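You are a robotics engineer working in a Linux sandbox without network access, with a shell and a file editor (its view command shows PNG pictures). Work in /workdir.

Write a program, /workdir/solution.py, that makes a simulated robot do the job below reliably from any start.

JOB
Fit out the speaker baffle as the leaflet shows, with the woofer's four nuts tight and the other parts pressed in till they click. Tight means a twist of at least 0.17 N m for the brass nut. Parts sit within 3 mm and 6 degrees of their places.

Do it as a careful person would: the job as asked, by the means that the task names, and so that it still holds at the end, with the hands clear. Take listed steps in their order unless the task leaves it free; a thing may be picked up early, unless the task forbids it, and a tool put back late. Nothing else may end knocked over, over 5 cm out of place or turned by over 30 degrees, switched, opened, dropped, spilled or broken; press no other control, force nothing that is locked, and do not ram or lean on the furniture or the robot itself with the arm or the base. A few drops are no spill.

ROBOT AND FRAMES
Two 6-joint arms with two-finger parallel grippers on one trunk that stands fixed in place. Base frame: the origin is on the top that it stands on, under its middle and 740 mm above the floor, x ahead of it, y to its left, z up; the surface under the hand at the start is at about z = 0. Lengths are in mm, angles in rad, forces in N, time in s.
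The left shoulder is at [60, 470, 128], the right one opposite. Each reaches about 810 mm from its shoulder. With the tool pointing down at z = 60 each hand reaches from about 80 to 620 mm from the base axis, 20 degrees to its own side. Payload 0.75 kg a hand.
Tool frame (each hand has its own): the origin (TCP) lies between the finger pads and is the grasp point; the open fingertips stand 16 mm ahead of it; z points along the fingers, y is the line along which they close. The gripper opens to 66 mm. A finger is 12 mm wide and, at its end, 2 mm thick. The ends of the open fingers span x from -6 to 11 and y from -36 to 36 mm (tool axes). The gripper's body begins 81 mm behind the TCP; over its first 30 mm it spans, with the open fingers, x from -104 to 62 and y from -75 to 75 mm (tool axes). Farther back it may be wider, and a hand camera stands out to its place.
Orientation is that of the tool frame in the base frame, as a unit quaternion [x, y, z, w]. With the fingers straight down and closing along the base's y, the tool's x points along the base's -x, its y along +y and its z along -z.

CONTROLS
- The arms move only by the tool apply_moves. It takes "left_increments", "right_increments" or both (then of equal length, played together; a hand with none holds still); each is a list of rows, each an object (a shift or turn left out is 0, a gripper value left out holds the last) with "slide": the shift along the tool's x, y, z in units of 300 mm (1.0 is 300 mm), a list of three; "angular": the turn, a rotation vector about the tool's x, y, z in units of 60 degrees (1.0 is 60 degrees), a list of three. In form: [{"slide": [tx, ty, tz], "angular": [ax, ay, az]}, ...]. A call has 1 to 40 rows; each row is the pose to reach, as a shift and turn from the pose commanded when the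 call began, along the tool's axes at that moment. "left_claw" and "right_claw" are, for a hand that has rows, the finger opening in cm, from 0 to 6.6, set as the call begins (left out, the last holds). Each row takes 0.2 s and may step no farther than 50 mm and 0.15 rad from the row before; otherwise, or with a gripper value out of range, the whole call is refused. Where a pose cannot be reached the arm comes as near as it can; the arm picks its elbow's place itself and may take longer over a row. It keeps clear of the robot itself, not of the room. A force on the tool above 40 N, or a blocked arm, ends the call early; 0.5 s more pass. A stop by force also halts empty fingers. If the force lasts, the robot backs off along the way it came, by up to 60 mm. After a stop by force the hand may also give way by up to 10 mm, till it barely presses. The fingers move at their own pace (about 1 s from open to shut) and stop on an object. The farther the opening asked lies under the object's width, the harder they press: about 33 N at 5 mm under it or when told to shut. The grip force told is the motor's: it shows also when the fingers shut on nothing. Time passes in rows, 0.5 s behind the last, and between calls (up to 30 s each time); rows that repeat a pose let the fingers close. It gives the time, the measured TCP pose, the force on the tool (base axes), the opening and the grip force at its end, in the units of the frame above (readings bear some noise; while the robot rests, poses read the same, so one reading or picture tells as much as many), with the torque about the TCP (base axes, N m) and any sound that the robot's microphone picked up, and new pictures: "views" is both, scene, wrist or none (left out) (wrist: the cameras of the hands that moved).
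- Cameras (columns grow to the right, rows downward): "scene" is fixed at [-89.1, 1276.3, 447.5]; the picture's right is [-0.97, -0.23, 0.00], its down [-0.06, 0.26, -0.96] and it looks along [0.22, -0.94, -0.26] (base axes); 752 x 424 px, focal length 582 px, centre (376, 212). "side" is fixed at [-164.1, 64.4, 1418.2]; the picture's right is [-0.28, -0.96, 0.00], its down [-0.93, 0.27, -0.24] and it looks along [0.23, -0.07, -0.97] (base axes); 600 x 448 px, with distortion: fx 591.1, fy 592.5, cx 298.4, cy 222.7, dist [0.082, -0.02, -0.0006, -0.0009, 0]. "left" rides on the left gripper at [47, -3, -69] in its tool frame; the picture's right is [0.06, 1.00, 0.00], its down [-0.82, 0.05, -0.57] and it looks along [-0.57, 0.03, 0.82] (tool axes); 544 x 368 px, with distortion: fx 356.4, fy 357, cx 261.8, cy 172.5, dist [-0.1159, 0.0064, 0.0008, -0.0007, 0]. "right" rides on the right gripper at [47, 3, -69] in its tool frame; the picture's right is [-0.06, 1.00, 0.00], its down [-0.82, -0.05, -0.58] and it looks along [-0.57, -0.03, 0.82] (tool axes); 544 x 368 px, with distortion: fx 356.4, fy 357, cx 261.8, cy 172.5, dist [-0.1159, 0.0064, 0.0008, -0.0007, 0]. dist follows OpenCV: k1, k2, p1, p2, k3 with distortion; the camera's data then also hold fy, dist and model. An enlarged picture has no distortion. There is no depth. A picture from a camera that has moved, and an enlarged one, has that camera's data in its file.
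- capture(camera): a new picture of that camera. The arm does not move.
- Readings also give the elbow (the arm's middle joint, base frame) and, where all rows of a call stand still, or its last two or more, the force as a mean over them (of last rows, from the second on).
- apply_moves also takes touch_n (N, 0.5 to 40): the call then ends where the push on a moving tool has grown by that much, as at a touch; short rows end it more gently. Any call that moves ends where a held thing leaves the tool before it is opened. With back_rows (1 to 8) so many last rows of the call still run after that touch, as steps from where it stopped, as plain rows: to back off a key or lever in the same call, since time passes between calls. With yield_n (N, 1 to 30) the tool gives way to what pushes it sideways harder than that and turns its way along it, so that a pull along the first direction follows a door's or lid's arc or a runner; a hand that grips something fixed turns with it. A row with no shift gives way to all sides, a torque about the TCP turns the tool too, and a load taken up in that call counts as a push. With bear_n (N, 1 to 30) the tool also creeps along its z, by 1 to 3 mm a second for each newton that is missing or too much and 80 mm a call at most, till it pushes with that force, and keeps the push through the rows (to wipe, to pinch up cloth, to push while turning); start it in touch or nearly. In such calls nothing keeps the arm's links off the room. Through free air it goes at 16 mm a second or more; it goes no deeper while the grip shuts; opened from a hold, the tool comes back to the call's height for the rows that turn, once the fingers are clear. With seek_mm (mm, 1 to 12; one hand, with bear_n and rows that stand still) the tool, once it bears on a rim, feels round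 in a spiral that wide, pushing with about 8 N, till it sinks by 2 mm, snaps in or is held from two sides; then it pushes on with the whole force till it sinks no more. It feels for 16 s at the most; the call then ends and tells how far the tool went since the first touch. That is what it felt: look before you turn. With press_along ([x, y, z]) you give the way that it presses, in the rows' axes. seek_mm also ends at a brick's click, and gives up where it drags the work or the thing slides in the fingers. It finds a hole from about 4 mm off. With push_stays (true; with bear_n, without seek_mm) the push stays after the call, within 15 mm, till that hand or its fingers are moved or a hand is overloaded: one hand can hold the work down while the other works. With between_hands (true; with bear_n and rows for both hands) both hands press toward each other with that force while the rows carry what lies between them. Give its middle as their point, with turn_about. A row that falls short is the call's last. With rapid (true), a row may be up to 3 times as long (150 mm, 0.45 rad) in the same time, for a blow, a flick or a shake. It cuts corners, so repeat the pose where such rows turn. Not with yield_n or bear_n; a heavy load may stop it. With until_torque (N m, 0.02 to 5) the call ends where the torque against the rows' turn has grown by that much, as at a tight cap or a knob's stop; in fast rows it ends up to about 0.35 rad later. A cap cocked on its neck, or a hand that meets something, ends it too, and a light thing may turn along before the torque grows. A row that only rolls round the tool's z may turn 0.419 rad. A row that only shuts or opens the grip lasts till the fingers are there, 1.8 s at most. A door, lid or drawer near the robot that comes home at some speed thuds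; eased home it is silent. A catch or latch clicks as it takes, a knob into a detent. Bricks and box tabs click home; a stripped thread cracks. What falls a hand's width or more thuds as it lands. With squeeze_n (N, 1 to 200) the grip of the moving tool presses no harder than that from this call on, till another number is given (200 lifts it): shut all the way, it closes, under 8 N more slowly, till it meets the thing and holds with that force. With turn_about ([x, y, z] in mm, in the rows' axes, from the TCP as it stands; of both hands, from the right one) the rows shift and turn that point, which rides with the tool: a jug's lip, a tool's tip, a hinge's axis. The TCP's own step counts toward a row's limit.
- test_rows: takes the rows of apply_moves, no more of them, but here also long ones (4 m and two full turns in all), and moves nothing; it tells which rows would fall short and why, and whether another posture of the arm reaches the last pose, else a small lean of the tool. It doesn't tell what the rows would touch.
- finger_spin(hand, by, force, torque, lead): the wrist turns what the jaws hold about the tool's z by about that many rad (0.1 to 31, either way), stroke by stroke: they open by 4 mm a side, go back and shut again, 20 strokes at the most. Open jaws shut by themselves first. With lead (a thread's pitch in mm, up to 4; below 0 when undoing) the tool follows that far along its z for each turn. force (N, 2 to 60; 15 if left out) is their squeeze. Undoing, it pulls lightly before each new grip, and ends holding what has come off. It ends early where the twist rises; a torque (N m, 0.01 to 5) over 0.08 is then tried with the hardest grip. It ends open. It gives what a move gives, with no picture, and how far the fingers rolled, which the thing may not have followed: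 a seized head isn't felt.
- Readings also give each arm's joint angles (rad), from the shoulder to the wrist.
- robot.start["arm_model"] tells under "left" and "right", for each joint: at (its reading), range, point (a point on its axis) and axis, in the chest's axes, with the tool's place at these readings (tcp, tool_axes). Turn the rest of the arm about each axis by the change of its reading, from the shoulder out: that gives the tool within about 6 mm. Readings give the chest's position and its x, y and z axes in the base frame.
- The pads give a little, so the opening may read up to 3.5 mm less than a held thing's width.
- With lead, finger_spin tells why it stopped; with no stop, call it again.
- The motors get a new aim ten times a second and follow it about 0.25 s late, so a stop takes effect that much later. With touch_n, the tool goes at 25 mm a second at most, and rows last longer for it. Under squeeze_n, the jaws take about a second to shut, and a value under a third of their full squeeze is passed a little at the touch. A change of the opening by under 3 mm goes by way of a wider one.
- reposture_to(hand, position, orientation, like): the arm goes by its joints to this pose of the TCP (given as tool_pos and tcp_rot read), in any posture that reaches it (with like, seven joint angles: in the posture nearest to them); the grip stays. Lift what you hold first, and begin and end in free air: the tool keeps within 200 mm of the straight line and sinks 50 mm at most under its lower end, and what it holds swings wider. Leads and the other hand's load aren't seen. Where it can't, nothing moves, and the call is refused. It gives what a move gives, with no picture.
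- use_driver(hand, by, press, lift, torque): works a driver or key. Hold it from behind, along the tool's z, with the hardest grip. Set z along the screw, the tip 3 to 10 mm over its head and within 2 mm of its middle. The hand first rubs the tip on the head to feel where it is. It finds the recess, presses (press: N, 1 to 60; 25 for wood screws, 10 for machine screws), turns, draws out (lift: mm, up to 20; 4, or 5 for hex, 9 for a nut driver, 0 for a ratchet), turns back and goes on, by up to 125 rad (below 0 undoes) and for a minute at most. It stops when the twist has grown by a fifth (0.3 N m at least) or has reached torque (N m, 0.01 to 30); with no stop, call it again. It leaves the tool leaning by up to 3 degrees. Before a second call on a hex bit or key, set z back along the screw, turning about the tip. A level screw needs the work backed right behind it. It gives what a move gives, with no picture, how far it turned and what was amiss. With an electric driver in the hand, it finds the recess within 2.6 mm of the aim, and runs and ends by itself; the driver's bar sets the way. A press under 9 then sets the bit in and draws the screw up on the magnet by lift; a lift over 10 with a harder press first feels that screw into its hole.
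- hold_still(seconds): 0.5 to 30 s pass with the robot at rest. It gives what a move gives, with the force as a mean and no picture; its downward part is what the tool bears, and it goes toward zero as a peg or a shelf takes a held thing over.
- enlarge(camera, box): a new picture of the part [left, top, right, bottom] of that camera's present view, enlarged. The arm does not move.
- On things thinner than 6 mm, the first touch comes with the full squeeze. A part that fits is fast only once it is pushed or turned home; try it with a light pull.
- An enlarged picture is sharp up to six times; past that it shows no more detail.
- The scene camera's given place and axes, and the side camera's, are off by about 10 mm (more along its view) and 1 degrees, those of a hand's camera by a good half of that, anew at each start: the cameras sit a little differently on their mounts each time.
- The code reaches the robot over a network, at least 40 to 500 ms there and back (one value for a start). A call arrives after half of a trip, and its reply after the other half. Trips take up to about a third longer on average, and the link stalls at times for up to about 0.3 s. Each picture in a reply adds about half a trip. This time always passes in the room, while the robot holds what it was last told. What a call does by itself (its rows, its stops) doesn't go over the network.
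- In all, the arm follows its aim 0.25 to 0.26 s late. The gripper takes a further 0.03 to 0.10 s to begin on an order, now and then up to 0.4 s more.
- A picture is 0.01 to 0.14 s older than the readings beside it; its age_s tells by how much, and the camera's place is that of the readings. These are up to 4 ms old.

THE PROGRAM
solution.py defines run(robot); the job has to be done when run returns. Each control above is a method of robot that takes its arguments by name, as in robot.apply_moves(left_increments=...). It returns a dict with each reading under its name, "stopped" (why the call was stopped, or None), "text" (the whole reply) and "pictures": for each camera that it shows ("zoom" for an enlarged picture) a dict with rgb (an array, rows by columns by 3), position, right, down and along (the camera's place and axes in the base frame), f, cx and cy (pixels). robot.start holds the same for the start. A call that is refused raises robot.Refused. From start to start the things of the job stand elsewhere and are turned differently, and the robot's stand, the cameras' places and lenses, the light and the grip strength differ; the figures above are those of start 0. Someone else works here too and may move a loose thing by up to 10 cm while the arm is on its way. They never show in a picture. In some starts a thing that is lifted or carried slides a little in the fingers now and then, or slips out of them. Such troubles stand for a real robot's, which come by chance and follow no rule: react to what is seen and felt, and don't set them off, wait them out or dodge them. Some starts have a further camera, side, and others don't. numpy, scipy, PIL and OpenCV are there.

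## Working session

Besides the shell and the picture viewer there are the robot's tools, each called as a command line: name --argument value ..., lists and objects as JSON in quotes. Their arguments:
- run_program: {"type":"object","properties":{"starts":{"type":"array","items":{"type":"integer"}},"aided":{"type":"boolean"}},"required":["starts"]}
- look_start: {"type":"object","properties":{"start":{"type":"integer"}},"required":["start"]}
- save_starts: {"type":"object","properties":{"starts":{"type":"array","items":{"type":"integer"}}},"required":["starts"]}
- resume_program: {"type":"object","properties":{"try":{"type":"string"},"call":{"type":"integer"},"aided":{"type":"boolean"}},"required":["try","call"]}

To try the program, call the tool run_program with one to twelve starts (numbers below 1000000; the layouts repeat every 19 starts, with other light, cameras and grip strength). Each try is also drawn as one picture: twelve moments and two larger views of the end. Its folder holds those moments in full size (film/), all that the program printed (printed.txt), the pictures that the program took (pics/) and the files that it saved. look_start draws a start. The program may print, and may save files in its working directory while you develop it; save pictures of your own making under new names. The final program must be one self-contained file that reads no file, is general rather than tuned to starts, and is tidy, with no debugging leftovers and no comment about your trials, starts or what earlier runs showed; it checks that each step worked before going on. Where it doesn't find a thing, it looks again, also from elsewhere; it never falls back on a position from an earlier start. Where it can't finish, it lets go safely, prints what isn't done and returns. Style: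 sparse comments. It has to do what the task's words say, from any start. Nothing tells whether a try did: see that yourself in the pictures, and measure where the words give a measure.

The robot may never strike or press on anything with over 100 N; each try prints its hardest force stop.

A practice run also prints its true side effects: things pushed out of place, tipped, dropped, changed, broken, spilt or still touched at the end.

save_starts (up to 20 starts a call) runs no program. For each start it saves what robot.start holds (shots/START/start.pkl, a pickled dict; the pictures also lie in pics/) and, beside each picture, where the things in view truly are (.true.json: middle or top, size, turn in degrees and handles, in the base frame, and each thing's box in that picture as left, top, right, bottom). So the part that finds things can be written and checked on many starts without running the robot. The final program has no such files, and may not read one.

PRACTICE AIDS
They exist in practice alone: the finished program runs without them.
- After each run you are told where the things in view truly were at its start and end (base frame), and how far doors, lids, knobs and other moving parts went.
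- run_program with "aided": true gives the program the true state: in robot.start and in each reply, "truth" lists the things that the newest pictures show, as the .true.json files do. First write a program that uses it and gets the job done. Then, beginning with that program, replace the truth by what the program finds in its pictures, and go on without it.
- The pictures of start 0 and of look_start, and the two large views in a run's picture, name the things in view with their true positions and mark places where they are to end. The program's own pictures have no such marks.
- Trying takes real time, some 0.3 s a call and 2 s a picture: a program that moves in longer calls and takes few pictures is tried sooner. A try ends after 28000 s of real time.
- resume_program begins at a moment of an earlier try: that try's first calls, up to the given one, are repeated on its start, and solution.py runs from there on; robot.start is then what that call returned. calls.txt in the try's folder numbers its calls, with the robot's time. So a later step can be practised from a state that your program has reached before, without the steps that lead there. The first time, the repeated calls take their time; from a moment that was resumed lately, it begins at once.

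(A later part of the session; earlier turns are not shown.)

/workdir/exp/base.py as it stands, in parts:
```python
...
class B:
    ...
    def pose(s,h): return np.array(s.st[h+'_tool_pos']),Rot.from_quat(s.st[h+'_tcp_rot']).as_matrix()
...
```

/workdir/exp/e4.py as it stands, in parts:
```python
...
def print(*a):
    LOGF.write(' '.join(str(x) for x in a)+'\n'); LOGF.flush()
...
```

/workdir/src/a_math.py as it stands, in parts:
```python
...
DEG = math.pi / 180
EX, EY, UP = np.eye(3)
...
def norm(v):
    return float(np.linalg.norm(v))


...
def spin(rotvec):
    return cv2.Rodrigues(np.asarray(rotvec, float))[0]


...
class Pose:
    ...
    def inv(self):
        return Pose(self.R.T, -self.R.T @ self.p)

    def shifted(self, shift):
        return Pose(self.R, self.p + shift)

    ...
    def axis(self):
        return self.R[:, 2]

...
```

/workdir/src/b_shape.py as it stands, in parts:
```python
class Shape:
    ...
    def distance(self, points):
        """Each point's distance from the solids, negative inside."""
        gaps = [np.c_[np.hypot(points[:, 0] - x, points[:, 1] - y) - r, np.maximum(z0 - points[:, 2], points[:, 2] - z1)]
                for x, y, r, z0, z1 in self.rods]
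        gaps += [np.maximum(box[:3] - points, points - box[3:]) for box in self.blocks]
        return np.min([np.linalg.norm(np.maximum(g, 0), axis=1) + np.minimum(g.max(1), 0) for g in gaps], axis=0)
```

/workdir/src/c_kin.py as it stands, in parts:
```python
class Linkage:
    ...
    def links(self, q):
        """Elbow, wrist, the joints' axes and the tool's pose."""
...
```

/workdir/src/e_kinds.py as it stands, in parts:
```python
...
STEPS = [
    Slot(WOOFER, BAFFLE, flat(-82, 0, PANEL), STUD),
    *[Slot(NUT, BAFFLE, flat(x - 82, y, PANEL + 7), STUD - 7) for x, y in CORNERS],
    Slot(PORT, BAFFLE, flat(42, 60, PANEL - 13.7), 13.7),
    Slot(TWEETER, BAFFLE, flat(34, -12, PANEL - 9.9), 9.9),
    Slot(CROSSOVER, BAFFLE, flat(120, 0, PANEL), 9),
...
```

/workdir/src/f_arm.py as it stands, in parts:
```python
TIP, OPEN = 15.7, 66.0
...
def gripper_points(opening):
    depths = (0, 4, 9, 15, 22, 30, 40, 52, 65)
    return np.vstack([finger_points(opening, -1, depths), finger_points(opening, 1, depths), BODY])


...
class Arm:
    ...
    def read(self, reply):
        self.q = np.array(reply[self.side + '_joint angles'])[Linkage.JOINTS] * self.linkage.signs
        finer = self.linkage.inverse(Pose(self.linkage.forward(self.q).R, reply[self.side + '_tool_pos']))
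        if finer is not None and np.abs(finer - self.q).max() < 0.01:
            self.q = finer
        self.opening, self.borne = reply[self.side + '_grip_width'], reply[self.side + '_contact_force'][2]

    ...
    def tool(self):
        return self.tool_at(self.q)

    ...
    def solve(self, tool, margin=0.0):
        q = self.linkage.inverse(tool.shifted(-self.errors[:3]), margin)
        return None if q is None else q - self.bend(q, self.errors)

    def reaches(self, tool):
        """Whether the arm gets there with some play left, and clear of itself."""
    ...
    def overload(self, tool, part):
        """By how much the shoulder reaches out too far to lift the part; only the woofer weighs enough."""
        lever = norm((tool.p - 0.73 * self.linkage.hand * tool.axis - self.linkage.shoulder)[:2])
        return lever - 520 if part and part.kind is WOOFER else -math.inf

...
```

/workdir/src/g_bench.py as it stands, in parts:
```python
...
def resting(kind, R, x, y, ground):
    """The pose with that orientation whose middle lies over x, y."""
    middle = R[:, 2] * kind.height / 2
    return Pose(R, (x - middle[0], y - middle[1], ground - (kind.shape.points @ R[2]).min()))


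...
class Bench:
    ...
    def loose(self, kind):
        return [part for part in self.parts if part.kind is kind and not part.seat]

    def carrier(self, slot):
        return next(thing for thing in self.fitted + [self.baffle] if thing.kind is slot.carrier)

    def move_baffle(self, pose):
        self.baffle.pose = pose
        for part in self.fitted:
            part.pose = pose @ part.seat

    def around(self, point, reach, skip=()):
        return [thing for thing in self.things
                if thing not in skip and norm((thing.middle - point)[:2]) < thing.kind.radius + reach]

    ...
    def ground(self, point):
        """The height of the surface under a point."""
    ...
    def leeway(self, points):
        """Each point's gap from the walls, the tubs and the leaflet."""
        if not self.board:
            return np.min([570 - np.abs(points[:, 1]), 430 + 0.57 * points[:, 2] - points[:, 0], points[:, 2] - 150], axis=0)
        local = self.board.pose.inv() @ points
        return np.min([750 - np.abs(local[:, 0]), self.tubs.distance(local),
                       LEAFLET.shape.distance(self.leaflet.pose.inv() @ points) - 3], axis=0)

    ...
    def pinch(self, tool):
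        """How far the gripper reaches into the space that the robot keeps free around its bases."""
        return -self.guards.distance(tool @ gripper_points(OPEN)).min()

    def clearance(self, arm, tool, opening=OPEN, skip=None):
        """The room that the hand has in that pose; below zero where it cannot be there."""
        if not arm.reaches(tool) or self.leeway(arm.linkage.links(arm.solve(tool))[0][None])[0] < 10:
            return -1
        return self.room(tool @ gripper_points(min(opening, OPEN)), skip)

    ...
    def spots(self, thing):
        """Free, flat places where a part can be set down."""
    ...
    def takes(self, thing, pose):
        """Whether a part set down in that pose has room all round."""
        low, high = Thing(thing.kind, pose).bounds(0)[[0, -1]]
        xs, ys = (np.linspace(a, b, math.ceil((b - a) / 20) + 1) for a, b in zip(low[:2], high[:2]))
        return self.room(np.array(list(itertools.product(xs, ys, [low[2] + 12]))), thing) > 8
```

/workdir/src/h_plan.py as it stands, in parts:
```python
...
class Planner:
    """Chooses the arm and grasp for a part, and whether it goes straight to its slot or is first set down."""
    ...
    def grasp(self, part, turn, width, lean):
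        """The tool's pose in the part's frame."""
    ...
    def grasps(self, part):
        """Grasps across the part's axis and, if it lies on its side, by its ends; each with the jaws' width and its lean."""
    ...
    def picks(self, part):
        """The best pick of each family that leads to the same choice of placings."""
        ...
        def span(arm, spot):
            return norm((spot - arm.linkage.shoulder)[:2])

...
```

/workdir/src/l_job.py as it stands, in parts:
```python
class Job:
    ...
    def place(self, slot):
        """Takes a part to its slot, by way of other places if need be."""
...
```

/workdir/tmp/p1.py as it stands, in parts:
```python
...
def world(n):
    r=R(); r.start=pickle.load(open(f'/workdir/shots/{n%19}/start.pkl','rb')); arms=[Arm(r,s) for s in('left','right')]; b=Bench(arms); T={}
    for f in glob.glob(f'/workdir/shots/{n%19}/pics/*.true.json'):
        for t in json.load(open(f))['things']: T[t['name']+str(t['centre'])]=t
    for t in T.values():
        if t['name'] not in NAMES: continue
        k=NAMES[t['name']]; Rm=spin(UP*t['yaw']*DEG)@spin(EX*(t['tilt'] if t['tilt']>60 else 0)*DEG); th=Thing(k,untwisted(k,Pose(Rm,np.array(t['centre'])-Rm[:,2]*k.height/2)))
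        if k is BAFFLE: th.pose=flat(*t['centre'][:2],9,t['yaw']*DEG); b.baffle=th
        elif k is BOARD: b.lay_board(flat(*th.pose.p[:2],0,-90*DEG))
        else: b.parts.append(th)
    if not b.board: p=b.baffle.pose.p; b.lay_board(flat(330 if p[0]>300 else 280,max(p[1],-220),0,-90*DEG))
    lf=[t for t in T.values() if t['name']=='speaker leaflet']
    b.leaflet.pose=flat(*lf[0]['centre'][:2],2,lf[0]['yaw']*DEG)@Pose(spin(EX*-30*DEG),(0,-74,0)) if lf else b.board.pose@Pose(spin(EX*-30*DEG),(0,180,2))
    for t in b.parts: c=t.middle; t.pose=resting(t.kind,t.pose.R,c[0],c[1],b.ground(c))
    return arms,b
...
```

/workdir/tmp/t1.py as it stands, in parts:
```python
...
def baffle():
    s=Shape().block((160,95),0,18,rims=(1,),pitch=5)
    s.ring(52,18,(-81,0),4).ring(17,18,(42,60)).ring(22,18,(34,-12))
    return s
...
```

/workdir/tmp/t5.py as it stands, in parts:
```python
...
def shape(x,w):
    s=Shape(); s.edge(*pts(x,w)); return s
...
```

```bash
cd /workdir; cat /tmp/bash_jobs.1000/023008593d2d/stdout | tr -d '\0' | tail -40; echo ----; cat tmp/a.txt | tr -d '\0' | cut -c1-330; echo; cat tmp/b.txt | tr -d '\0' | cut -c1-330; ps aux | grep python | head
```

```text
leaflet [511.7  59.4   2. ] -90.64 0.93
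leaflet [467.8  -3.6   2. ] -89.73 0.88
leaflet [444.6 223.    2. ] -93.14 0.89
leaflet [ 511.7 -224.4    2. ] -90.97 0.89
1 {((599.0, 50.0, 133.0), -92.0)}
2 {((556.0, -5.0, 133.0), -90.0)}
3 {((534.0, 215.0, 133.0), -93.0)}
15 set()
----
1 brass nut [477. 150.  11.] 90 l relay[230. 230.   9.]/0 c5.6 tilt50 w22 pinch-20 4.1s -> l fit c1.3 tilt0 w22 pinch-20 3.2s
1 resistor [ 182. -324.    6.] 90 r relay[ 176. -274.    6.]/90 c8.3 tilt90 w15 pinch-9 18.2s -> r relay[ 170. -270.    0.]/0 c6.6 tilt40 w40 pinch-20 8.1s -> r fit c2.0 tilt0 w12 pinch-20 0.5s
2 resistor [ 163. -369.    6.] 90 FAIL
2 large capacitor [ 435. -135.   11.] 90 r relay[ 185. -182.   20.]/90 c7.0 tilt90 w33 pinch-20 17.6s -> r relay[ 200. -190.    9.]/0 c5.5 tilt40 w22 pinch-20 9.8s -> r fit c1.5 tilt0 w22 pinch-20 7.1s
3 port tube [  33. -198.   33.] 0 r relay[100.  40.   0.]/0 c1.4 tilt0 w34 pinch-20 7.9s -> l fit c1.4 tilt0 w34 pinch-20 4.4s
4 port tube [ 249. -180.   42.] 0 r relay[150.   0.   0.]/0 c1.2 tilt0 w34 pinch-20 5.2s -> l fit c1.3 tilt0 w34 pinch-20 3.8s
4 tweeter [ 413. -115.   24.] 0 r relay[150.  20.   0.]/0 c1.5 tilt0 w37 pinch-20 6.4s -> l fit c1.3 tilt0 w37 pinch-20 3.9s
4 crossover board [342. -40.  22.] 0 r relay[162.   8.   0.]/0 c3.0 tilt0 w54 pinch-20 6.9s -> l fit c3.0 tilt0 w54 pinch-20 0.3s
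5 brass nut [225. 477.   8.] 0 l relay[170. 260.   0.]/0 c4.9 tilt24 w22 pinch-6 6.7s -> l fit c1.3 tilt0 w22 pinch-20 2.3s
5 port tube [ 118. -317.   19.] 94 r relay[141. -48.  20.]/90 c10.0 tilt128 w34 pinch-6 11.3s -> r relay[150.  -0.   0.]/0 c4.8 tilt50 w34 pinch-20 5.3s -> l fit c1.7 tilt0 w34 pinch-20 4.8s
6 brass nut [102. 360.   8.] 0 l fit c6.8 tilt12 w22 pinch5 3.5s
6 resistor [ 124. -363.    8.] 0 r fit c14.5 tilt24 w40 pinch10 4.2s
7 brass nut [313. 389.   8.] 180 l relay[318. 260.  20.]/90 c8.5 tilt140 w22 pinch-20 11.4s -> l relay[310. 240.   9.]/0 c5.6 tilt50 w22 pinch-20 7.8s -> l fit c1.4 tilt0 w22 pinch-20 2.8s
7 port tube [ 223. -478.   19.] 92 r relay[ 107. -237.   20.]/90 c9.6 tilt128 w34 pinch-4 7.2s -> r relay[ 150. -240.    0.]/0 c4.2 tilt50 w34 pinch-7 4.6s -> r fit c1.4 tilt0 w34 pinch-20 3.0s
8 port tube [ 207. -256.   33.] 0 r relay[150.   0.   0.]/0 c1.2 tilt0 w34 pinch-20 7.9s -> l fit c1.3 tilt0 w34 pinch-20 5.0s
8 tweeter [ 413. -115.   24.] 0 r relay[150.  20.   0.]/0 c1.5 tilt0 w37 pinch-20 5.7s -> l fit c1.3 tilt0 w37 pinch-20 3.9s
8 crossover board [342. -40.  22.] 0 r relay[162.   8.   0.]/0 c3.0 tilt0 w54 pinch-20 6.8s -> l fit c3.0 tilt0 w54 pinch-20 0.3s
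9 woofer [375.  45.  38.] 0 l relay[126. -68.   0.]/0 c5.2 tilt24 w55 pinch-20 lever477 9.9s -> r fit c1.3 tilt0 w55 pinch-20 lever409 4.4s
9 brass nut [176. 187.   8.] 0 l relay[270. -20.   9.]/0 c2.1 tilt0 w22 pinch-20 7.1s -> r fit c1.9 tilt0 w22 pinch-20 4.9s
8 large coil [ 331. -139.   20.] 0 r relay[250.  20.   9.]/0 c2.2 tilt0 w42 pinch-20 6.3s -> l fit c2.1 tilt0 w42 pinch-20 9.2s
8 resistor [ 221. -176.   16.] 0 r relay[250.  20.   9.]/0 c1.5 tilt0 w12 pinch-20 5.8s -> l fit c2.6 tilt0 w12 pinch-20 1.3s
8 small capacitor [ 336. -277.   13.] 0 r relay[270.  40.   9.]/0 c2.6 tilt12 w16 pinch-20 10.8s -> l fit c2.0 tilt0 w16 pinch-20 9.2s
9 woofer [375.  45.  38.] 0 l relay[258. -20.   9.]/0 c3.0 tilt24 w55 pinch-20 lever469 11.0s -> r fit c2.0 tilt12 w55 pinch-20 lever464 7.3s
9 brass nut [176. 187.   8.] 0 l relay[170. -20.   0.]/0 c1.7 tilt0 w22 pinch-20 10.1s -> r fit c1.4 tilt0 w22 pinch-20 6.9s
9 crossover board [ 342. -440.   22.] 0 r relay[246.  28.   9.]/0 c2.7 tilt0 w54 pinch-20 15.0s -> l relay[246.  28.   9.]/0 c2.8 tilt0 w54 pinch-20 16.9s -> l relay[246.  28.   9.]/0 c2.6 tilt0 w54 pinch-20 18.6s -> l relay[246.  28.   9.]/0 c2.6 tilt0 w54 pinch-20 16.9s -> FAIL loop

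10 woofer [375.  45.  38.] 0 l relay[126. -20.   0.]/0 c3.7 tilt24 w55 pinch-20 lever469 13.6s -> r fit c1.3 tilt0 w55 pinch-20 lever457 5.0s
10 brass nut [225. 175.   8.] 0 l relay[230. -20.   9.]/0 c1.8 tilt0 w22 pinch-20 8.3s -> r fit c1.5 tilt0 w22 pinch-20 6.7s
10 brass nut [302. 211.   8.] 0 l relay[230. -20.   9.]/0 c1.9 tilt0 w22 pinch-20 6.8s -> r fit c1.7 tilt0 w22 pinch-20 5.6s
10 small coil [  93. -579.    9.] 0 r fit c7.6 tilt12 w30 pinch6 9.9s
11 small capacitor [ 183. -275.    8.] 90 r relay[ 230. -240.    9.]/0 c5.7 tilt50 w16 pinch-20 14.4s -> r fit c1.8 tilt0 w16 pinch-20 6.2s
12 woofer [325.  95.  38.] 0 FAIL
12 brass nut [178. 185.  18.] 0 l relay[120.  10.   0.]/0 c1.7 tilt0 w22 pinch-20 8.3s -> r fit c1.6 tilt0 w22 pinch-20 3.9s
12 brass nut [ 71. 181.   8.] 0 l relay[100.  10.   0.]/0 c1.8 tilt0 w22 pinch-20 6.2s -> r fit c1.7 tilt0 w22 pinch-20 2.8s
13 woofer [375.  45.  38.] 0 l relay[246.  16.   9.]/0 c3.0 tilt24 w55 pinch-20 lever469 6.1s -> r fit c2.9 tilt24 w55 pinch-20 lever461 3.0s
13 brass nut [347. 155.  18.] 0 l relay[170. -20.   0.]/0 c2.2 tilt0 w22 pinch-20 4.3s -> r fit c1.4 tilt0 w22 pinch-20 3.4s
13 brass nut [117. 169.   8.] 0 l relay[230. -20.   9.]/0 c1.8 tilt0 w22 pinch-20 4.9s -> r fit c1.7 tilt0 w22 pinch-20 3.4s
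14 resistor [ 231. -404.    8.] 0 FAIL
15 woofer [346.  86.  38.] 0 l relay[126.   4.   0.]/0 c2.2 tilt0 w55 pinch-20 lever481 7.2s -> r fit c1.7 tilt0 w55 pinch-20 lever480 3.1s
15 brass nut [278. 249.   8.] 0 l relay[230. -20.   9.]/0 c1.8 tilt0 w22 pinch-20 4.9s -> r fit c1.7 tilt0 w22 pinch-20 5.0s
15 small capacitor [ 474. -417.    8.] 90 r relay[ 290. -407.   17.]/90 c8.7 tilt65 w16 pinch-20 9.3s -> r relay[ 290. -420.    9.]/0 c5.4 tilt40 w16 pinch-20 7.0s -> r fit c1.5 tilt0 w16 pinch-20 4.7s
16 crossover board [342. -40.  22.] 0 r relay[162.   8.   0.]/0 c3.0 tilt0 w54 pinch-20 8.1s -> l fit c3.0 tilt0 w54 pinch-20 0.4s
16 large capacitor [ 262. -225.   11.] 90 r relay[170.   0.   0.]/0 c5.6 tilt50 w22 pinch-20 6.8s -> l fit c1.8 tilt0 w22 pinch-20 5.7s
17 woofer [345.  54.  38.] 0 l relay[126.   4.   0.]/0 c2.8 tilt12 w55 pinch-20 lever476 10.2s -> r fit c1.7 tilt0 w55 pinch-20 lever480 4.1s
17 brass nut [103. 161.   8.] 0 l relay[150.   0.   0.]/0 c1.6 tilt0 w22 pinch-20 7.2s -> r fit c1.4 tilt0 w22 pinch-20 4.6s
17 brass nut [282. 236.   8.] 0 l relay[230. -20.   9.]/0 c1.9 tilt0 w22 pinch-20 6.0s -> r fit c1.7 tilt0 w22 pinch-20 4.9s
17 small coil unseen
17 small capacitor [ 185. -542.    8.] 90 r relay[ 204. -651.    8.]/90 c9.8 tilt128 w16 pinch-4 13.8s -> r relay[ 210. -640.    0.]/0 c5.3 tilt40 w16 pinch-20 6.6s -> r fit c1.5 tilt0 w16 pinch-20 4.1s
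18 port tube [ 173. -232.   19.] 92 r relay[100.  30.   0.]/0 c4.3 tilt50 w34 pinch-20 3.7s -> l fit c1.7 tilt0 w34 pinch-20 3.1s
18 tweeter [ 255. -227.   16.] 0 r relay[100.  10.   0.]/0 c1.9 tilt0 w37 pinch-20 5.9s -> l fit c1.7 tilt0 w37 pinch-20 2.5s
agent    15336  0.0  0.0   4320  2620 ?        S    06:58   0:00 grep python
```

```bash
cd /workdir; sed -i 's/(0,-74,0)/(0,-88,0)/' tmp/p1.py; cat > tmp/p2.py <<'E'
import sys
sys.argv=sys.argv[:1]+sys.argv[1:]
src=open('/workdir/tmp/p1.py').read().split("if __name__")[0]; exec(src)
def upto(n,name):
    arms,b=world(n); pl=Planner(b,arms)
    for slot in STEPS:
        target=b.carrier(slot).pose@slot.place.p
        part=min(b.loose(slot.kind),key=lambda p:norm(p.middle-target),default=None)
        if not part: continue
        if slot.kind.name==name: return arms,b,pl,slot,part
        part.seat=(b.carrier(slot).seat or Pose())@slot.place; b.move_baffle(b.baffle.pose)
def why(b,arm,tool,opening,skip):
    if tool.axis[2]>-0.45: return 'axis'
    if not arm.reaches(tool): return 'reach'
    r=b.clearance(arm,tool,opening,skip)
    if r<0.5:
        pts=tool@gripper_points(min(opening,OPEN))
        g={'floor':pts[:,2].min(),'fix':b.fixtures.distance(pts).min(),'leeway':b.leeway(pts).min(),'elbow':b.leeway(arm.linkage.links(arm.solve(tool))[0][None])[0]-10}
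        for t in b.around(pts[0],170,[skip]): g[t.kind.name]=t.kind.shape.distance(t.pose.inv()@pts).min()
        k=min(g,key=g.get); return '%s %.1f'%(k,g[k])
    if b.pinch(tool)>12: return 'pinch %.0f'%b.pinch(tool)
    if arm.overload(tool,skip)>0: return 'overload'
    if b.clearance(arm,tool.shifted(UP*15-tool.axis*35),opening,skip)<0.5: return 'back'
    return 'ok'
E
cat > tmp/p3.py <<'E'
exec(open('/workdir/tmp/p2.py').read())
arms,b,pl,slot,part=upto(9,'crossover board')
print('baffle',b.baffle.pose.p,b.baffle.pose.yaw/DEG,'board',b.board.pose.p,'leaflet',b.leaflet.pose.p,'part',part.pose.p,part.pose.yaw/DEG)
for arm in arms:
  for turn,width in part.kind.grips:
    for lean in (0,-12,12,-24,24):
        g=pl.grasp(part,turn,width,lean); tool=b.baffle.pose@slot.place@g
        print(arm.side,turn,lean,'fit',tool.p,why(b,arm,tool,width+10,part),'pick',why(b,arm,part.pose@g,width+14,part))
E
python3 tmp/p3.py; ls runs | tail -60 | tr '\n' ' '
```

```text
baffle [ 385. -238.    9.] -91.0 board [ 330. -220.    0.] leaflet [ 510. -220.    2.] part [ 342. -440.    9.] -90.0
left 90 0 fit [ 385. -358.   52.] reach pick reach
left 90 -12 fit [ 384. -358.   53.] reach pick reach
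left 90 12 fit [ 386. -358.   52.] reach pick reach
left 90 -24 fit [ 383. -358.   54.] reach pick reach
left 90 24 fit [ 387. -358.   53.] reach pick reach
left 270 0 fit [ 381. -358.   52.] reach pick reach
left 270 -12 fit [ 382. -358.   53.] reach pick reach
left 270 12 fit [ 380. -358.   52.] reach pick reach
left 270 -24 fit [ 383. -358.   54.] reach pick reach
left 270 24 fit [ 379. -358.   53.] reach pick reach
right 90 0 fit [ 385. -358.   52.] ok pick ok
right 90 -12 fit [ 384. -358.   53.] ok pick baffle -0.4
right 90 12 fit [ 386. -358.   52.] ok pick baffle -0.4
right 90 -24 fit [ 383. -358.   54.] ok pick baffle -1.6
right 90 24 fit [ 387. -358.   53.] ok pick baffle -2.1
right 270 0 fit [ 381. -358.   52.] ok pick reach
right 270 -12 fit [ 382. -358.   53.] ok pick reach
right 270 12 fit [ 380. -358.   52.] ok pick reach
right 270 -24 fit [ 383. -358.   54.] ok pick reach
right 270 24 fit [ 379. -358.   53.] ok pick baffle -1.6
009_start12 009_start15 009_start16 009_start18 009_start2 009_start3 009_start5 009_start7 010_start0 010_start1 010_start10 010_start11 010_start14 010_start15 010_start16 010_start18 010_start2 010_start5 010_start7 010_start9 011_start20 011_start21 011_start22 011_start24 011_start26 011_start28 011_start29 011_start31 011_start33 011_start34 011_start35 011_start36 012_start20 012_start21 012_start22 012_start24 012_start26 012_start29 012_start31 012_start33 012_start34 012_start35 013_start20 014_start20 015_start20 016_start0 016_start3 017_start0 017_start3 018_start0 018_start3 019_start0 019_start3 020_start0 020_start25 020_start3 021_start0 021_start22 021_start25 021_start3 
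```

```bash
cd /workdir; cat > tmp/p3.py <<'E'
exec(open('/workdir/tmp/p2.py').read())
from collections import Counter
for n,name in ((2,'resistor'),(14,'resistor'),(6,'resistor'),(12,'woofer')):
    arms,b,pl,slot,part=upto(n,name)
    print(n,'baffle',b.baffle.pose.p,b.baffle.pose.yaw/DEG,'board',b.board.pose.p,'leaflet',b.leaflet.pose.p,'part',part.middle,part.pose.yaw/DEG,part.pose.tilt/DEG, 'ground',b.ground(part.middle))
    print(' near',[(t.kind.name,t.middle) for t in b.around(part.middle,70,[part])])
    for arm in arms:
        if not norm(arm.linkage.shoulder-part.middle)<700: continue
        res=[(round(w),l,why(b,arm,part.pose@g,w+14,part)) for g,w,l in pl.grasps(part)]
        if name=='woofer': print(arm.side,Counter((l,r.split()[0]) for w,l,r in res if abs(l)<=24))
        else: print(arm.side,[r for r in res if r[2] not in('axis',)])
    print(' picks',[(p.arm.side,round(p.cost,1),p.width,p.lean) for p in pl.picks(part)])
E
python3 tmp/p3.py; grep -a -A12 "^resistor\|recognise resistor" runs/012_start21/out.txt | grep -av crept | head -60
```

```text
2 baffle [265.  30.   9.] -90.0 board [280.  30.   0.] leaflet [468.  -5.   2.] part [ 163. -369.    6.] -152.0 90.0 ground 0.0
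 near [('board', array([280.,  30.,   4.]))]
right [(40, 40, 'board -2.6'), (40, 50, 'board -2.6'), (40, 65, 'board -3.6'), (40, 90, 'board -3.0'), (40, 128, 'fix -1.4'), (40, 140, 'floor -7.3'), (40, -40, 'floor -7.3'), (40, -50, 'board -2.2'), (40, -65, 'board -2.7'), (40, -90, 'board -3.0'), (40, -128, 'fix -1.7'), (40, -140, 'fix -1.8'), (15, 90, 'board 0.4'), (15, 90, 'fix -7.6'), (15, 90, 'board 0.3'), (15, 90, 'reach'), (15, 90, 'reach'), (15, 90, 'reach')]
 picks []
14 baffle [315. -20.   9.] -90.0 board [330. -20.   0.] leaflet [510.  -9.   2.] part [ 231. -404.    8.] -141.0 0.0 ground 0.0
 near [('board', array([330., -20.,   4.]))]
right [(12, 0, 'board -2.0'), (12, -12, 'board -2.1'), (12, 12, 'reach'), (12, 0, 'board -2.0'), (12, -12, 'board -2.1'), (12, 12, 'board -1.3'), (40, 0, 'board -2.0'), (40, -12, 'board -2.1'), (40, 12, 'board -1.3'), (40, -24, 'board -2.1'), (40, 24, 'board -0.6'), (40, -40, 'board -3.6'), (40, 40, 'board -4.2'), (40, -50, 'board -3.5'), (40, 50, 'floor -4.4'), (40, 0, 'board -2.0'), (40, -12, 'board -2.1'), (40, 12, 'board -1.3'), (40, -24, 'board -2.1'), (40, 24, 'board -0.6'), (40, -40, 'board -3.6'), (40, 40, 'board -4.2'), (40, -50, 'board -3.5'), (40, 50, 'floor -4.4')]
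 picks []
6 baffle [315.  80.   9.] -90.0 board [330.  80.   0.] leaflet [503. 112.   2.] part [ 124. -363.    8.] -179.0 0.0 ground 0.0
 near []
right [(12, 0, 'reach'), (12, -12, 'fix -6.9'), (12, 12, 'reach'), (12, 0, 'reach'), (12, -12, 'reach'), (12, 12, 'pinch 35'), (40, 0, 'reach'), (40, -12, 'reach'), (40, 12, 'reach'), (40, -24, 'ok'), (40, 24, 'reach'), (40, -40, 'reach'), (40, 40, 'reach'), (40, -50, 'reach'), (40, 50, 'reach'), (40, 0, 'pinch 26'), (40, -12, 'fix -8.1'), (40, 12, 'pinch 16'), (40, -24, 'reach'), (40, 24, 'pinch 13'), (40, -40, 'reach'), (40, 40, 'pinch 13'), (40, -50, 'reach'), (40, 50, 'floor -4.4')]
 picks [('right', np.float64(12.8), 40, -24)]
12 baffle [ 265. -170.    9.] -90.0 board [ 280. -170.    0.] leaflet [ 460. -170.    2.] part [325.  95.  38.] -86.0 0.0 ground 9.0
 near [('board', array([ 280., -170.,    4.]))]
left Counter({(0, 'ok'): 23, (12, 'ok'): 23, (-12, 'ok'): 21, (24, 'ok'): 20, (-24, 'ok'): 17, (-24, 'reach'): 5, (24, 'overload'): 3, (-24, 'back'): 2, (-12, 'back'): 2, (0, 'reach'): 1, (-12, 'reach'): 1, (12, 'reach'): 1, (24, 'reach'): 1})
right Counter({(0, 'reach'): 24, (-12, 'reach'): 21, (12, 'reach'): 20, (24, 'reach'): 16, (-24, 'reach'): 15, (-24, 'overload'): 9, (24, 'overload'): 8, (12, 'overload'): 4, (-12, 'overload'): 3})
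 picks [('left', np.float64(0.6), 54.6, 0), ('left', np.float64(0.7), 54.6, 0), ('left', np.float64(0.7), 54.6, 0), ('left', np.float64(0.7), 54.6, 0), ('left', np.float64(0.7), 54.6, 0), ('left', np.float64(0.8), 54.6, 0), ('left', np.float64(1.4), 54.6, -12), ('left', np.float64(1.5), 54.6, -12), ('left', np.float64(1.5), 54.6, -12), ('left', np.float64(1.5), 54.6, -12), ('left', np.float64(1.6), 54.6, -12), ('left', np.float64(1.6), 54.6, -12), ('left', np.float64(1.8), 54.6, 12), ('left', np.float64(1.8), 54.6, 12), ('left', np.float64(1.8), 54.6, 12), ('left', np.float64(1.8), 54.6, 12), ('left', np.float64(1.8), 54.6, 12), ('left', np.float64(1.9), 54.6, 12), ('left', np.float64(2.1), 54.6, -24), ('left', np.float64(2.3), 54.6, -24), ('left', np.float64(2.3), 54.6, -24), ('left', np.float64(2.4), 54.6, -24), ('left', np.float64(2.4), 54.6, -24), ('left', np.float64(2.5), 54.6, -24), ('left', np.float64(2.6), 54.6, 24), ('left', np.float64(2.6), 54.6, 24), ('left', np.float64(2.7), 54.6, 24), ('left', np.float64(2.7), 54.6, 24), ('left', np.float64(2.7), 54.6, 24), ('left', np.float64(2.7), 54.6, 24), ('left', np.float64(3.4), 54.6, -40), ('left', np.float64(3.4), 54.6, -40), ('left', np.float64(3.5), 54.6, 40), ('left', np.float64(3.5), 54.6, 40), ('left', np.float64(3.5), 54.6, 40), ('left', np.float64(3.5), 54.6, 50), ('left', np.float64(3.5), 54.6, 50), ('left', np.float64(3.5), 54.6, 40), ('left', np.float64(3.5), 54.6, -40), ('left', np.float64(3.5), 54.6, -40), ('left', np.float64(3.5), 54.6, 50), ('left', np.float64(3.5), 54.6, 40), ('left', np.float64(3.5), 54.6, -40), ('left', np.float64(3.6), 54.6, 40), ('left', np.float64(3.6), 54.6, 50), ('left', np.float64(3.7), 54.6, -40), ('left', np.float64(3.7), 54.6, -50), ('left', np.float64(3.7), 54.6, -50), ('left',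 np.float64(3.7), 54.6, -50), ('left', np.float64(3.7), 54.6, -50), ('left', np.float64(3.7), 54.6, -50), ('left', np.float64(3.7), 54.6, -50), ('right', np.float64(5.4), 54.6, -50), ('right', np.float64(5.5), 54.6, -50), ('right', np.float64(5.5), 54.6, 50)]
 recognise resistor moved [-0.3  0.1 -2.7] foot [ 169.4 -363.9    5.5] tilt 89.38 0.76 132
  truth T[162, -369, 6] tilt 90 yaw -152 1209.00
SETBACK there is no way to grasp the resistor 1209.00 
 recognise resistor moved [-0.4  0.2 -0.4] foot [ 176.3 -376.9    5.2] tilt 90.28 0.90 193
  truth T[162, -369, 6] tilt 90 yaw -152 1225.40
SETBACK there is no way to grasp the resistor 1225.40 
 recognise resistor moved [-0.2  0.1  0.1] foot [ 176.  -376.7    5.3] tilt 90.13 0.91 193
  truth T[162, -369, 6] tilt 90 yaw -152 1236.60
SETBACK there is no way to grasp the resistor 1236.60 
 recognise resistor moved [0.2 0.1 0.1] foot [ 176.3 -376.6    5.4] tilt 90.50 0.88 193
  truth T[162, -369, 6] tilt 90 yaw -152 1248.50
SETBACK there is no way to grasp the resistor 1248.50 
 recognise resistor moved [-0.3 -0.2 -0.3] foot [ 176.  -376.8    5.1] tilt 90.47 0.89 193
  truth T[162, -369, 6] tilt 90 yaw -152 1261.40
SETBACK there is no way to grasp the resistor 1261.40 
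 recognise resistor moved [ 0.1 -0.1  0.2] foot [ 176.1 -376.9    5.4] tilt 90.53 0.89 193
  truth T[162, -369, 6] tilt 90 yaw -152 1274.50
SETBACK there is no way to grasp the resistor 1274.50 
 recognise resistor moved [ 0.1  0.2 -0.1] foot [ 176.2 -376.7    5.3] tilt 90.34 0.89 193
  truth T[162, -369, 6] tilt 90 yaw -152 1287.00
SETBACK there is no way to grasp the resistor 1287.00 
 recognise resistor moved [-0.3 -0.1  0. ] foot [ 175.9 -376.8    5.3] tilt 90.33 0.90 193
  truth T[162, -369, 6] tilt 90 yaw -152 1298.20
SETBACK there is no way to grasp the resistor 1298.20 
 recognise resistor moved [ 0.  -0.4 -0.2] foot [ 175.9 -377.2    5.1] tilt 90.88 0.87 193
  truth T[162, -369, 6] tilt 90 yaw -152 1309.30
SETBACK there is no way to grasp the resistor 1309.30 
 recognise resistor moved [-0.2  0.4  0.4] foot [ 175.8 -376.7    5.4] tilt 90.00 0.90 193
  truth T[162, -369, 6] tilt 90 yaw -152 1320.00
SETBACK there is no way to grasp the resistor 1320.00 
END 1331.30
```

```bash
cd /workdir; cat > tmp/p3.py <<'E'
exec(open('/workdir/tmp/p2.py').read())
from collections import Counter
arms,b,pl,slot,part=upto(12,'woofer')
print([(t.kind.name,t.middle) for t in b.parts])
sp=list(b.spots(part)); span=lambda a,s: norm((s-a.linkage.shoulder)[:2])
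sp=[s for s in sp if span(arms[1],s)<620 and span(arms[0],s)<620]
for s in sp:
    ok=[yaw for yaw in range(0,90,15) if b.takes(part,resting(part.kind,spin(UP*yaw*DEG),*s))]
    print(s,round(span(arms[0],s)),round(span(arms[1],s)),ok)
for arm in arms:
  for lean in (0,-12,12,-24,24):
    r=[(why(b,arm,t,65,part),round(arm.overload(t,part))) for turn in range(0,360,15) for t in [b.baffle.pose@slot.place@pl.grasp(part,turn,54.6,lean)] if arm.reaches(t)]
    print(arm.side,lean,sorted(r,key=lambda x:x[1])[:3])
E
python3 tmp/p3.py; grep -a "woofer" runs/012_start31/out.txt | head
```

```text
[('woofer', array([325.,  95.,  38.])), ('brass nut', array([210.,  30.,  18.])), ('brass nut', array([178., 185.,  18.])), ('brass nut', array([235., 234.,   8.])), ('brass nut', array([ 71., 181.,   8.])), ('tweeter', array([ 363., -465.,   24.])), ('port tube', array([ 317., -543.,   42.])), ('crossover board', array([ 292., -390.,   22.])), ('large coil', array([ 292., -460.,   20.])), ('small coil', array([ 102., -613.,    9.])), ('large capacitor', array([ 220., -578.,   17.])), ('small capacitor', array([ 208., -635.,   13.])), ('resistor', array([ 232., -525.,   16.]))]
[112. 138.   0.] 336 610 []
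[196. 126.   9.] 370 611 []
[220. 126.   9.] 379 617 []
[100. 114.   0.] 358 585 []
[112. 114.   0.] 360 586 []
[196. 114.   9.] 381 600 []
[208. 114.   9.] 386 602 []
[220. 114.   9.] 390 605 []
[232. 114.   9.] 395 609 []
[244. 114.   9.] 401 612 []
[256. 114.   9.] 406 616 []
[268. 114.   9.] 412 620 [0]
[100. 102.   0.] 370 573 []
[112. 102.   0.] 372 574 []
[196. 102.   9.] 392 588 []
[220. 102.   9.] 401 594 []
[232. 102.   9.] 406 597 []
[244. 102.   9.] 411 601 []
[256. 102.   9.] 417 605 []
[268. 102.   9.] 423 609 []
[280. 102.   9.] 429 613 []
[292. 102.   9.] 435 617 [0]
[100.  90.   0.] 382 561 []
[112.  90.   0.] 384 562 []
[196.  90.   9.] 404 576 []
[256.  90.   9.] 428 593 []
[268.  90.   9.] 433 597 []
[280.  90.   9.] 439 602 []
[292.  90.   9.] 445 606 [0]
[304.  90.   9.] 452 611 [0]
[316.  90.   9.] 458 616 [0, 15, 30, 45, 60, 75]
[100.  78.   0.] 394 549 []
[112.  78.   0.] 396 550 []
[196.  78.   9.] 415 565 []
[220.  78.   9.] 423 571 []
[256.  78.   9.] 438 582 []
[268.  78.   9.] 444 586 []
[280.  78.   9.] 450 590 []
[292.  78.   9.] 456 595 [0]
[304.  78.   9.] 462 600 [0, 15, 75]
[316.  78.   9.] 468 605 [0, 15, 75]
[328.  78.   9.] 475 610 [0, 15, 75]
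[340.  78.   9.] 482 615 [0, 15, 75]
[100.  66.   0.] 406 537 []
[112.  66.   0.] 407 538 []
[196.  66.   9.] 426 553 []
[208.  66.   9.] 430 556 []
[220.  66.   9.] 435 559 []
[232.  66.   9.] 439 563 []
[244.  66.   9.] 444 567 []
[280.  66.   9.] 460 579 []
[292.  66.   9.] 466 584 [0]
[304.  66.   9.] 472 589 [0]
[316.  66.   9.] 478 594 [0]
[328.  66.   9.] 485 599 [0]
[340.  66.   9.] 492 605 [0]
[352.  66.   9.] 499 610 [0]
[364.  66.   9.] 506 616 [0]
[100.  54.   0.] 418 525 []
[112.  54.   0.] 419 526 []
[196.  54.   9.] 438 541 []
[208.  54.   9.] 442 544 []
[220.  54.   9.] 446 548 []
[232.  54.   9.] 450 551 []
[244.  54.   9.] 455 555 []
[280.  54.   9.] 471 568 []
[292.  54.   9.] 476 573 []
[304.  54.   9.] 482 578 []
[316.  54.   9.] 488 583 []
[328.  54.   9.] 495 588 []
[340.  54.   9.] 501 594 []
[352.  54.   9.] 508 600 []
[364.  54.   9.] 515 606 []
[100.  42.   0.] 430 513 []
[112.  42.   0.] 431 515 []
[100.  30.   0.] 442 501 []
[112.  30.   0.] 443 503 []
[112.  18.   0.] 455 491 []
[112.   6.   0.] 467 479 []
[112.  -6.   0.] 479 467 []
[100. -30.   0.] 502 442 []
[100. -42.   0.] 514 430 []
[100. -54.   0.] 526 418 []
[100. -66.   0.] 538 406 []
[100. -78.   0.] 550 394 []
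[100. -90.   0.] 562 382 []
[ 100. -102.    0.] 573 370 []
[ 100. -114.    0.] 585 358 []
[ 100. -126.    0.] 597 346 []
[ 100. -138.    0.] 609 334 []
left 0 []
left -12 [('overload', 45), ('overload', 45), ('overload', 47)]
left 12 [('overload', 42), ('overload', 43), ('overload', 44)]
left -24 [('overload', 15), ('overload', 15), ('overload', 19)]
left 24 [('overload', 12), ('overload', 15), ('overload', 17)]
right 0 [('ok', -89), ('ok', -89), ('ok', -88)]
right -12 [('ok', -116), ('ok', -115), ('ok', -115)]
right 12 [('ok', -119), ('ok', -119), ('ok', -116)]
right -24 [('ok', -147), ('ok', -145), ('ok', -144)]
right 24 [('ok', -148), ('ok', -147), ('ok', -142)]
 candidates woofer [(np.float64(1.09), [323.0, 93.0, 39.0], 0)]
 recognise woofer moved [-0.   0.9  0.5] foot [322.9  93.5  10.6] tilt 0.12 0.74 683
woofer left final 2.93 lean 12.00 to [-82.   0.  24.] tilt 0.00 t 190.10
DONE woofer clicks 0 251.70
```

```bash
cd /workdir; for s in 31 34 29; do echo == $s; grep -a -A22 "^woofer " runs/012_start$s/out.txt | cut -c1-220 | head -40; done
```

```text
== 31
woofer left final 2.93 lean 12.00 to [-82.   0.  24.] tilt 0.00 t 190.10
 carrier [-0.7  1.  -0.6] yaw -90.02 z 8.44 0.89 410 0.88 410
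 before grasp [ 1.1 -0.  -0.2  0.1 -0.1  0. ] 0.68 359 T[325, 95, 38] tilt 0 yaw -86
 gripped 55.40 of 54.60 [0.  0.3 1. ] F[-2.5  2.1  6.4] Mz -0.04 w 55.4/20 t 206 
 in hand [-0.1 -0.   0.1 -0.1 -0.3 -0.3] [11.7 -0.  52. ] 0.65 257 55.40
 in hand [-0.1 -0.   0.  -0.  -0.2 -0. ] [11.6 -0.  52. ] 0.66 255 55.40
 carrier [ 0.6 -0.2  0.1] yaw -90.01 z 8.57 0.89 118 0.89 118
 hover [-0.1 -0.4 20.3] [ 0.1 -0.  -0.1] F[ 1.4 -5.7 -6.1] Mz 0.01 w 55.4/20 t 218 
  lowered [ 0.2 -0.3 18.6] F[  3.4 -10.8  -4.6] Mz 0.03 w 55.4/21 t 220 
  lowered [ 0.6 -0.1 15.5] F[ 3.9 -9.9 -4.7] Mz 0.00 w 55.4/21 t 222 
  lowered [-0.3  0.1 11.8] F[ 2.  -3.  -3.6] Mz 0.02 w 55.4/21 t 223 
  lowered [-0.3 -0.6  7.9] F[ 1.7 -5.  -3.5] Mz 0.01 w 55.4/21 t 225 
  lowered [-0.5  0.   2.9] F[ 2.9 -5.2 -3.4] Mz 0.01 w 55.4/21 t 226 
  lowered [ 0.1 -0.2  3.8] F[-2.3  6.3 -6.4] Mz 0.01 w 55.4/21 t 228 
  sought [ 2.  -1.9 -1.8] F[-3.3 -6.6  1.8] Mz 0.10 w 55.3/20 t 245 the left tool went since the first touch: [1.0, 1.4, -2.5]
  pushed 4 [-0.4  1.2 -1.9] F[ -2.1 -11.3  12.1] Mz 0.18 w 55.3/21 t 247 
 carrier [-2.2  5.6 -0.8] yaw -90.03 z 7.77 0.60 682 0.74 335
 review [ 0.4 -0.3  0.2] 0.68 334 T[266, -83, 62] tilt 0 yaw -90 T[265, -166, 29] tilt 0 yaw -90
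DONE woofer clicks 0 251.70
 recognise brass nut moved [-0.6  0.8 -0.4] foot [207.2  29.7   9.2] tilt 0.10 0.79 143
  truth T[210, 30, 18] tilt 0 yaw -90 265.30
brass nut right final 1.70 lean 0.00 to [-135.  -53.   31.] tilt 0.00 t 265.30
 before grasp [-0.1 -0.1 -0.5  0.1  0.  -0. ] 0.75 142 T[210, 30, 18] tilt 0 yaw -90
== 34
woofer right final 3.24 lean 24.00 to [-82.   0.  24.] tilt 0.00 t 275.20
 carrier [0.3 0.1 0.3] yaw -90.50 z 9.30 0.77 263 0.75 263
 before grasp [ 0.   0.1 -0.1 -0.5  0.3 -0.2] 0.63 339 T[346, 86, 38] tilt 0 yaw -2
 gripped 55.20 of 54.60 [ 0.4 -0.4 -0.1] F[-0.2 -3.9  5. ] Mz -0.19 w 55.2/23 t 289 
SETBACK the right hand was stopped 292.20 stopped in row 7 (right hand): the arm was blocked;=
 in hand [-13.1  -0.1   0.1   0.2  -9.7   1. ] [ 8.6 -0.1 51.1] 0.46 276 55.30
 set down [ 1.5 -0.6 -0.5] F[ -7.5 -11.1  -5.7] Mz 0.00 w 55.3/23 t 298 
 recognise woofer moved [-1.1 -0.8  0.1] foot [345.4  81.4   8.8] tilt 0.40 0.64 649
  truth T[347, 85, 38] tilt 0 yaw -3 308.50
woofer right final 3.26 lean 24.00 to [-82.   0.  24.] tilt 0.00 t 308.50
 carrier [-0.6  0.3  0.1] yaw -90.40 z 9.41 0.77 217 0.76 217
 before grasp [ 0.3  0.1  0.4 -0.2  0.2  0. ] 0.61 325 T[347, 85, 38] tilt 0 yaw -3
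 gripped 55.30 of 54.60 [ 0.9  0.5 -1.9] F[0.7 1.1 2.5] Mz -0.17 w 55.3/23 t 324 
SETBACK the right hand was stopped 326.60 stopped in row 7 (right hand): the arm was blocked;=
 in hand [-11.2  -0.5  -0.9   1.4  -9.3   2. ] [10.4 -0.5 52.2] 0.57 264 55.00
 set down [2.1 0.7 0.2] F[ -6.5 -12.6  -6.4] Mz 0.01 w 55.0/22 t 333 
 recognise woofer moved [ 1.9  1.7 -0.3] foot [349.8  83.9   9.1] tilt 0.24 0.63 646
  truth T[351, 87, 38] tilt 0 yaw -3 342.00
woofer right final 3.30 lean 24.00 to [-82.   0.  24.] tilt 0.00 t 342.00
 carrier [ 0.5 -0.3  0.3] yaw -90.39 z 9.67 0.77 201 0.77 201
 before grasp [-0.2 -0.4 -0.1 -0.4  0.4 -0.2] 0.63 350 T[351, 87, 38] tilt 0 yaw -3
 gripped 55.40 of 54.60 [-0.6 -0.6 -0.8] F[-5.3 -7.2  0.1] Mz -0.12 w 55.4/23 t 359 
SETBACK the right hand was stopped 362.00 stopped in row 7 (right hand): the arm was blocked;=
 in hand [-9.4 -0.2  0.1  1.1 -9.4  1.4] [13.4 -0.2 51.5] 0.58 255 55.10
 set down [2.1 0.6 0.6] F[ -7.4 -13.2  -5.2] Mz 0.02 w 55.1/22 t 368 
 recognise woofer moved [ 1.   1.1 -0.4] foot [352.8  85.5   9.1] tilt 0.20 0.63 632
  truth T[354, 88, 38] tilt 0 yaw -4 379.00
woofer right final 3.35 lean 24.00 to [-82.   0.  24.] tilt 0.00 t 379.00
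 carrier [-0.5  0.1 -0.2] yaw -90.55 z 9.46 0.77 230 0.75 230
 before grasp [-0.5 -0.4 -0.  -0.5  0.4 -0.2] 0.63 345 T[354, 88, 38] tilt 0 yaw -4
 gripped 55.50 of 54.60 [-0.4 -0.4 -2.5] F[-3.  -2.   3.9] Mz -0.16 w 55.5/23 t 394 
SETBACK the right hand was stopped 397.30 stopped in row 7 (right hand): the arm was blocked;=
 in hand [-13.3  -0.3   0.1   0.6  -9.4   0.9] [ 9.6 -0.3 53.2] 0.48 278 55.60
 set down [ 1.9 -0.4  0.3] F[ -6.9 -12.8  -7.8] Mz -0.02 w 55.6/23 t 403 
 recognise woofer moved [-0.6 -1.2 -0.4] foot [353.7  83.6   8.9] tilt 0.37 0.64 639
  truth T[355, 87, 38] tilt 0 yaw -5 413.00
woofer right final 3.35 lean 24.00 to [-82.   0.  24.] tilt 0.00 t 413.00
 carrier [ 0.3 -0.3  0.1] yaw -90.55 z 9.56 0.76 226 0.75 226
 before grasp [ 0.4  0.3  0.2 -0.3  0.1 -0.2] 0.60 327 T[355, 87, 38] tilt 0 yaw -5
 gripped 55.30 of 54.60 [-0.1 -0.1  0.3] F[1.5 4.  0.1] Mz -0.03 w 55.3/23 t 428 
== 29
woofer right final 3.01 lean 12.00 to [-82.   0.  24.] tilt 0.00 t 168.10
 carrier [-1.3 -0.1  0.2] yaw -89.79 z 9.19 0.83 286 0.82 286
 before grasp [ 0.1  0.5 -0.4 -0.1 -0.1 -0.3] 0.63 367 T[375, 45, 38] tilt 0 yaw -86
 gripped 54.90 of 54.60 [-0.5 -0.8 -0.3] F[-2.8 -4.2 -1.2] Mz 0.02 w 54.9/33 t 188 
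SETBACK the right hand was stopped 192.10 stopped in row 7 (right hand): the force on the tool passed its limit at 40 N (the readings are from after the stop);=
 in hand [-3.6  0.4 -1.2  0.5 -3.5  1.7] [ 9.7  0.4 51.7] 0.58 245 54.90
 set down [ 2.4 -0.1 11.4] F[ -8.1 -11.5  -6.4] Mz 0.00 w 54.9/32 t 198 
 recognise woofer moved [ -0.4  -1.4 -11.6] foot [372.6  45.    8.4] tilt 0.35 0.68 619
  truth T[377, 43, 38] tilt 0 yaw -87 211.10
woofer right final 2.99 lean 12.00 to [-82.   0.  24.] tilt 0.00 t 211.10
 carrier [ 0.3 -0.1 -0. ] yaw -89.56 z 9.17 0.83 293 0.82 293
 before grasp [-0.3 -0.2  0.4 -0.1 -0.1 -0.4] 0.67 347 T[377, 43, 38] tilt 0 yaw -87
 gripped 55.20 of 54.60 [0.1 1.5 3. ] F[2.5 2.9 0.5] Mz 0.04 w 55.2/33 t 226 
SETBACK the right hand was stopped 229.70 stopped in row 7 (right hand): the force on the tool passed its limit at 40 N (the readings are from after the stop);=
 in hand [-3.2  0.6 -0.8 -0.  -3.3  2.4] [ 6.4  0.6 49.5] 0.61 226 55.10
 set down [ 1.3 -0.4  8.9] F[ -8.  -12.4  -6.8] Mz -0.02 w 55.0/32 t 236 
 recognise woofer moved [-0.1  0.7 -9. ] foot [373.5  44.8   8.7] tilt 0.34 0.68 629
  truth T[377, 43, 38] tilt 0 yaw -87 248.20
woofer right final 2.99 lean 12.00 to [-82.   0.  24.] tilt 0.00 t 248.20
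 carrier [ 0.   0.1 -0.5] yaw -89.57 z 8.69 0.83 284 0.82 284
 before grasp [-0.5 -0.   0.  -0.1 -0.1 -0.2] 0.65 353 T[377, 43, 38] tilt 0 yaw -87
 gripped 55.50 of 54.60 [-1.   0.3 -0.6] F[3.1 6.  0.1] Mz 0.00 w 55.5/33 t 265 
SETBACK the right hand was stopped 269.10 stopped in row 7 (right hand): the force on the tool passed its limit at 40 N (the readings are from after the stop);=
 in hand [-5.2  0.2 -1.8  0.8 -5.2  2.3] [ 7.4  0.2 51.4] 0.58 234 55.10
 set down [ 2.8  0.2 10.7] F[ -8.2 -12.5  -6.6] Mz 0.01 w 55.1/32 t 276 
 recognise woofer moved [  0.    0.9 -10.6] foot [375.7  45.4   8.8] tilt 0.29 0.68 626
  truth T[379, 43, 38] tilt 0 yaw -87 288.60
woofer right final 3.06 lean 12.00 to [-82.   0.  24.] tilt 0.00 t 288.60
 carrier [-0.  -0.9  0.6] yaw -89.59 z 9.29 0.83 284 0.82 284
 before grasp [-0.7 -1.5 -0.3 -0.2 -0.1 -0.3] 0.65 346 T[379, 43, 38] tilt 0 yaw -87
 gripped 55.30 of 54.60 [0.6 1.2 2. ] F[2.8 0.6 6.3] Mz 0.18 w 55.3/33 t 303 
SETBACK the right hand was stopped 307.30 stopped in row 7 (right hand): the force on the tool passed its limit at 40 N (the readings are from after the stop);=
 in hand [-4.9  0.6 -1.6 -0.2 -2.7  1.8] [ 5.1  0.6 49.7] 0.64 231 55.10
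 set down [2.2 1.2 8.5] F[ -6.9 -10.   -6.9] Mz -0.04 w 55.1/32 t 314 
 recognise woofer moved [-0.5  0.9 -8.4] foot [376.5  45.8   8.7] tilt 0.31 0.68 632
  truth T[380, 44, 38] tilt 0 yaw -88 326.90
woofer right final 3.10 lean 24.00 to [-82.   0.  24.] tilt 0.00 t 326.90
 carrier [-0.2  0.2  0. ] yaw -89.58 z 9.32 0.82 225 0.81 225
 before grasp [-0.7 -0.5  0.6 -0.4  0.1 -0.6] 0.64 310 T[380, 44, 38] tilt 0 yaw -88
 gripped 55.10 of 54.60 [-0.6  0.5 -0.7] F[-2.3 -1.4  0.2] Mz -0.01 w 55.1/33 t 350 
```

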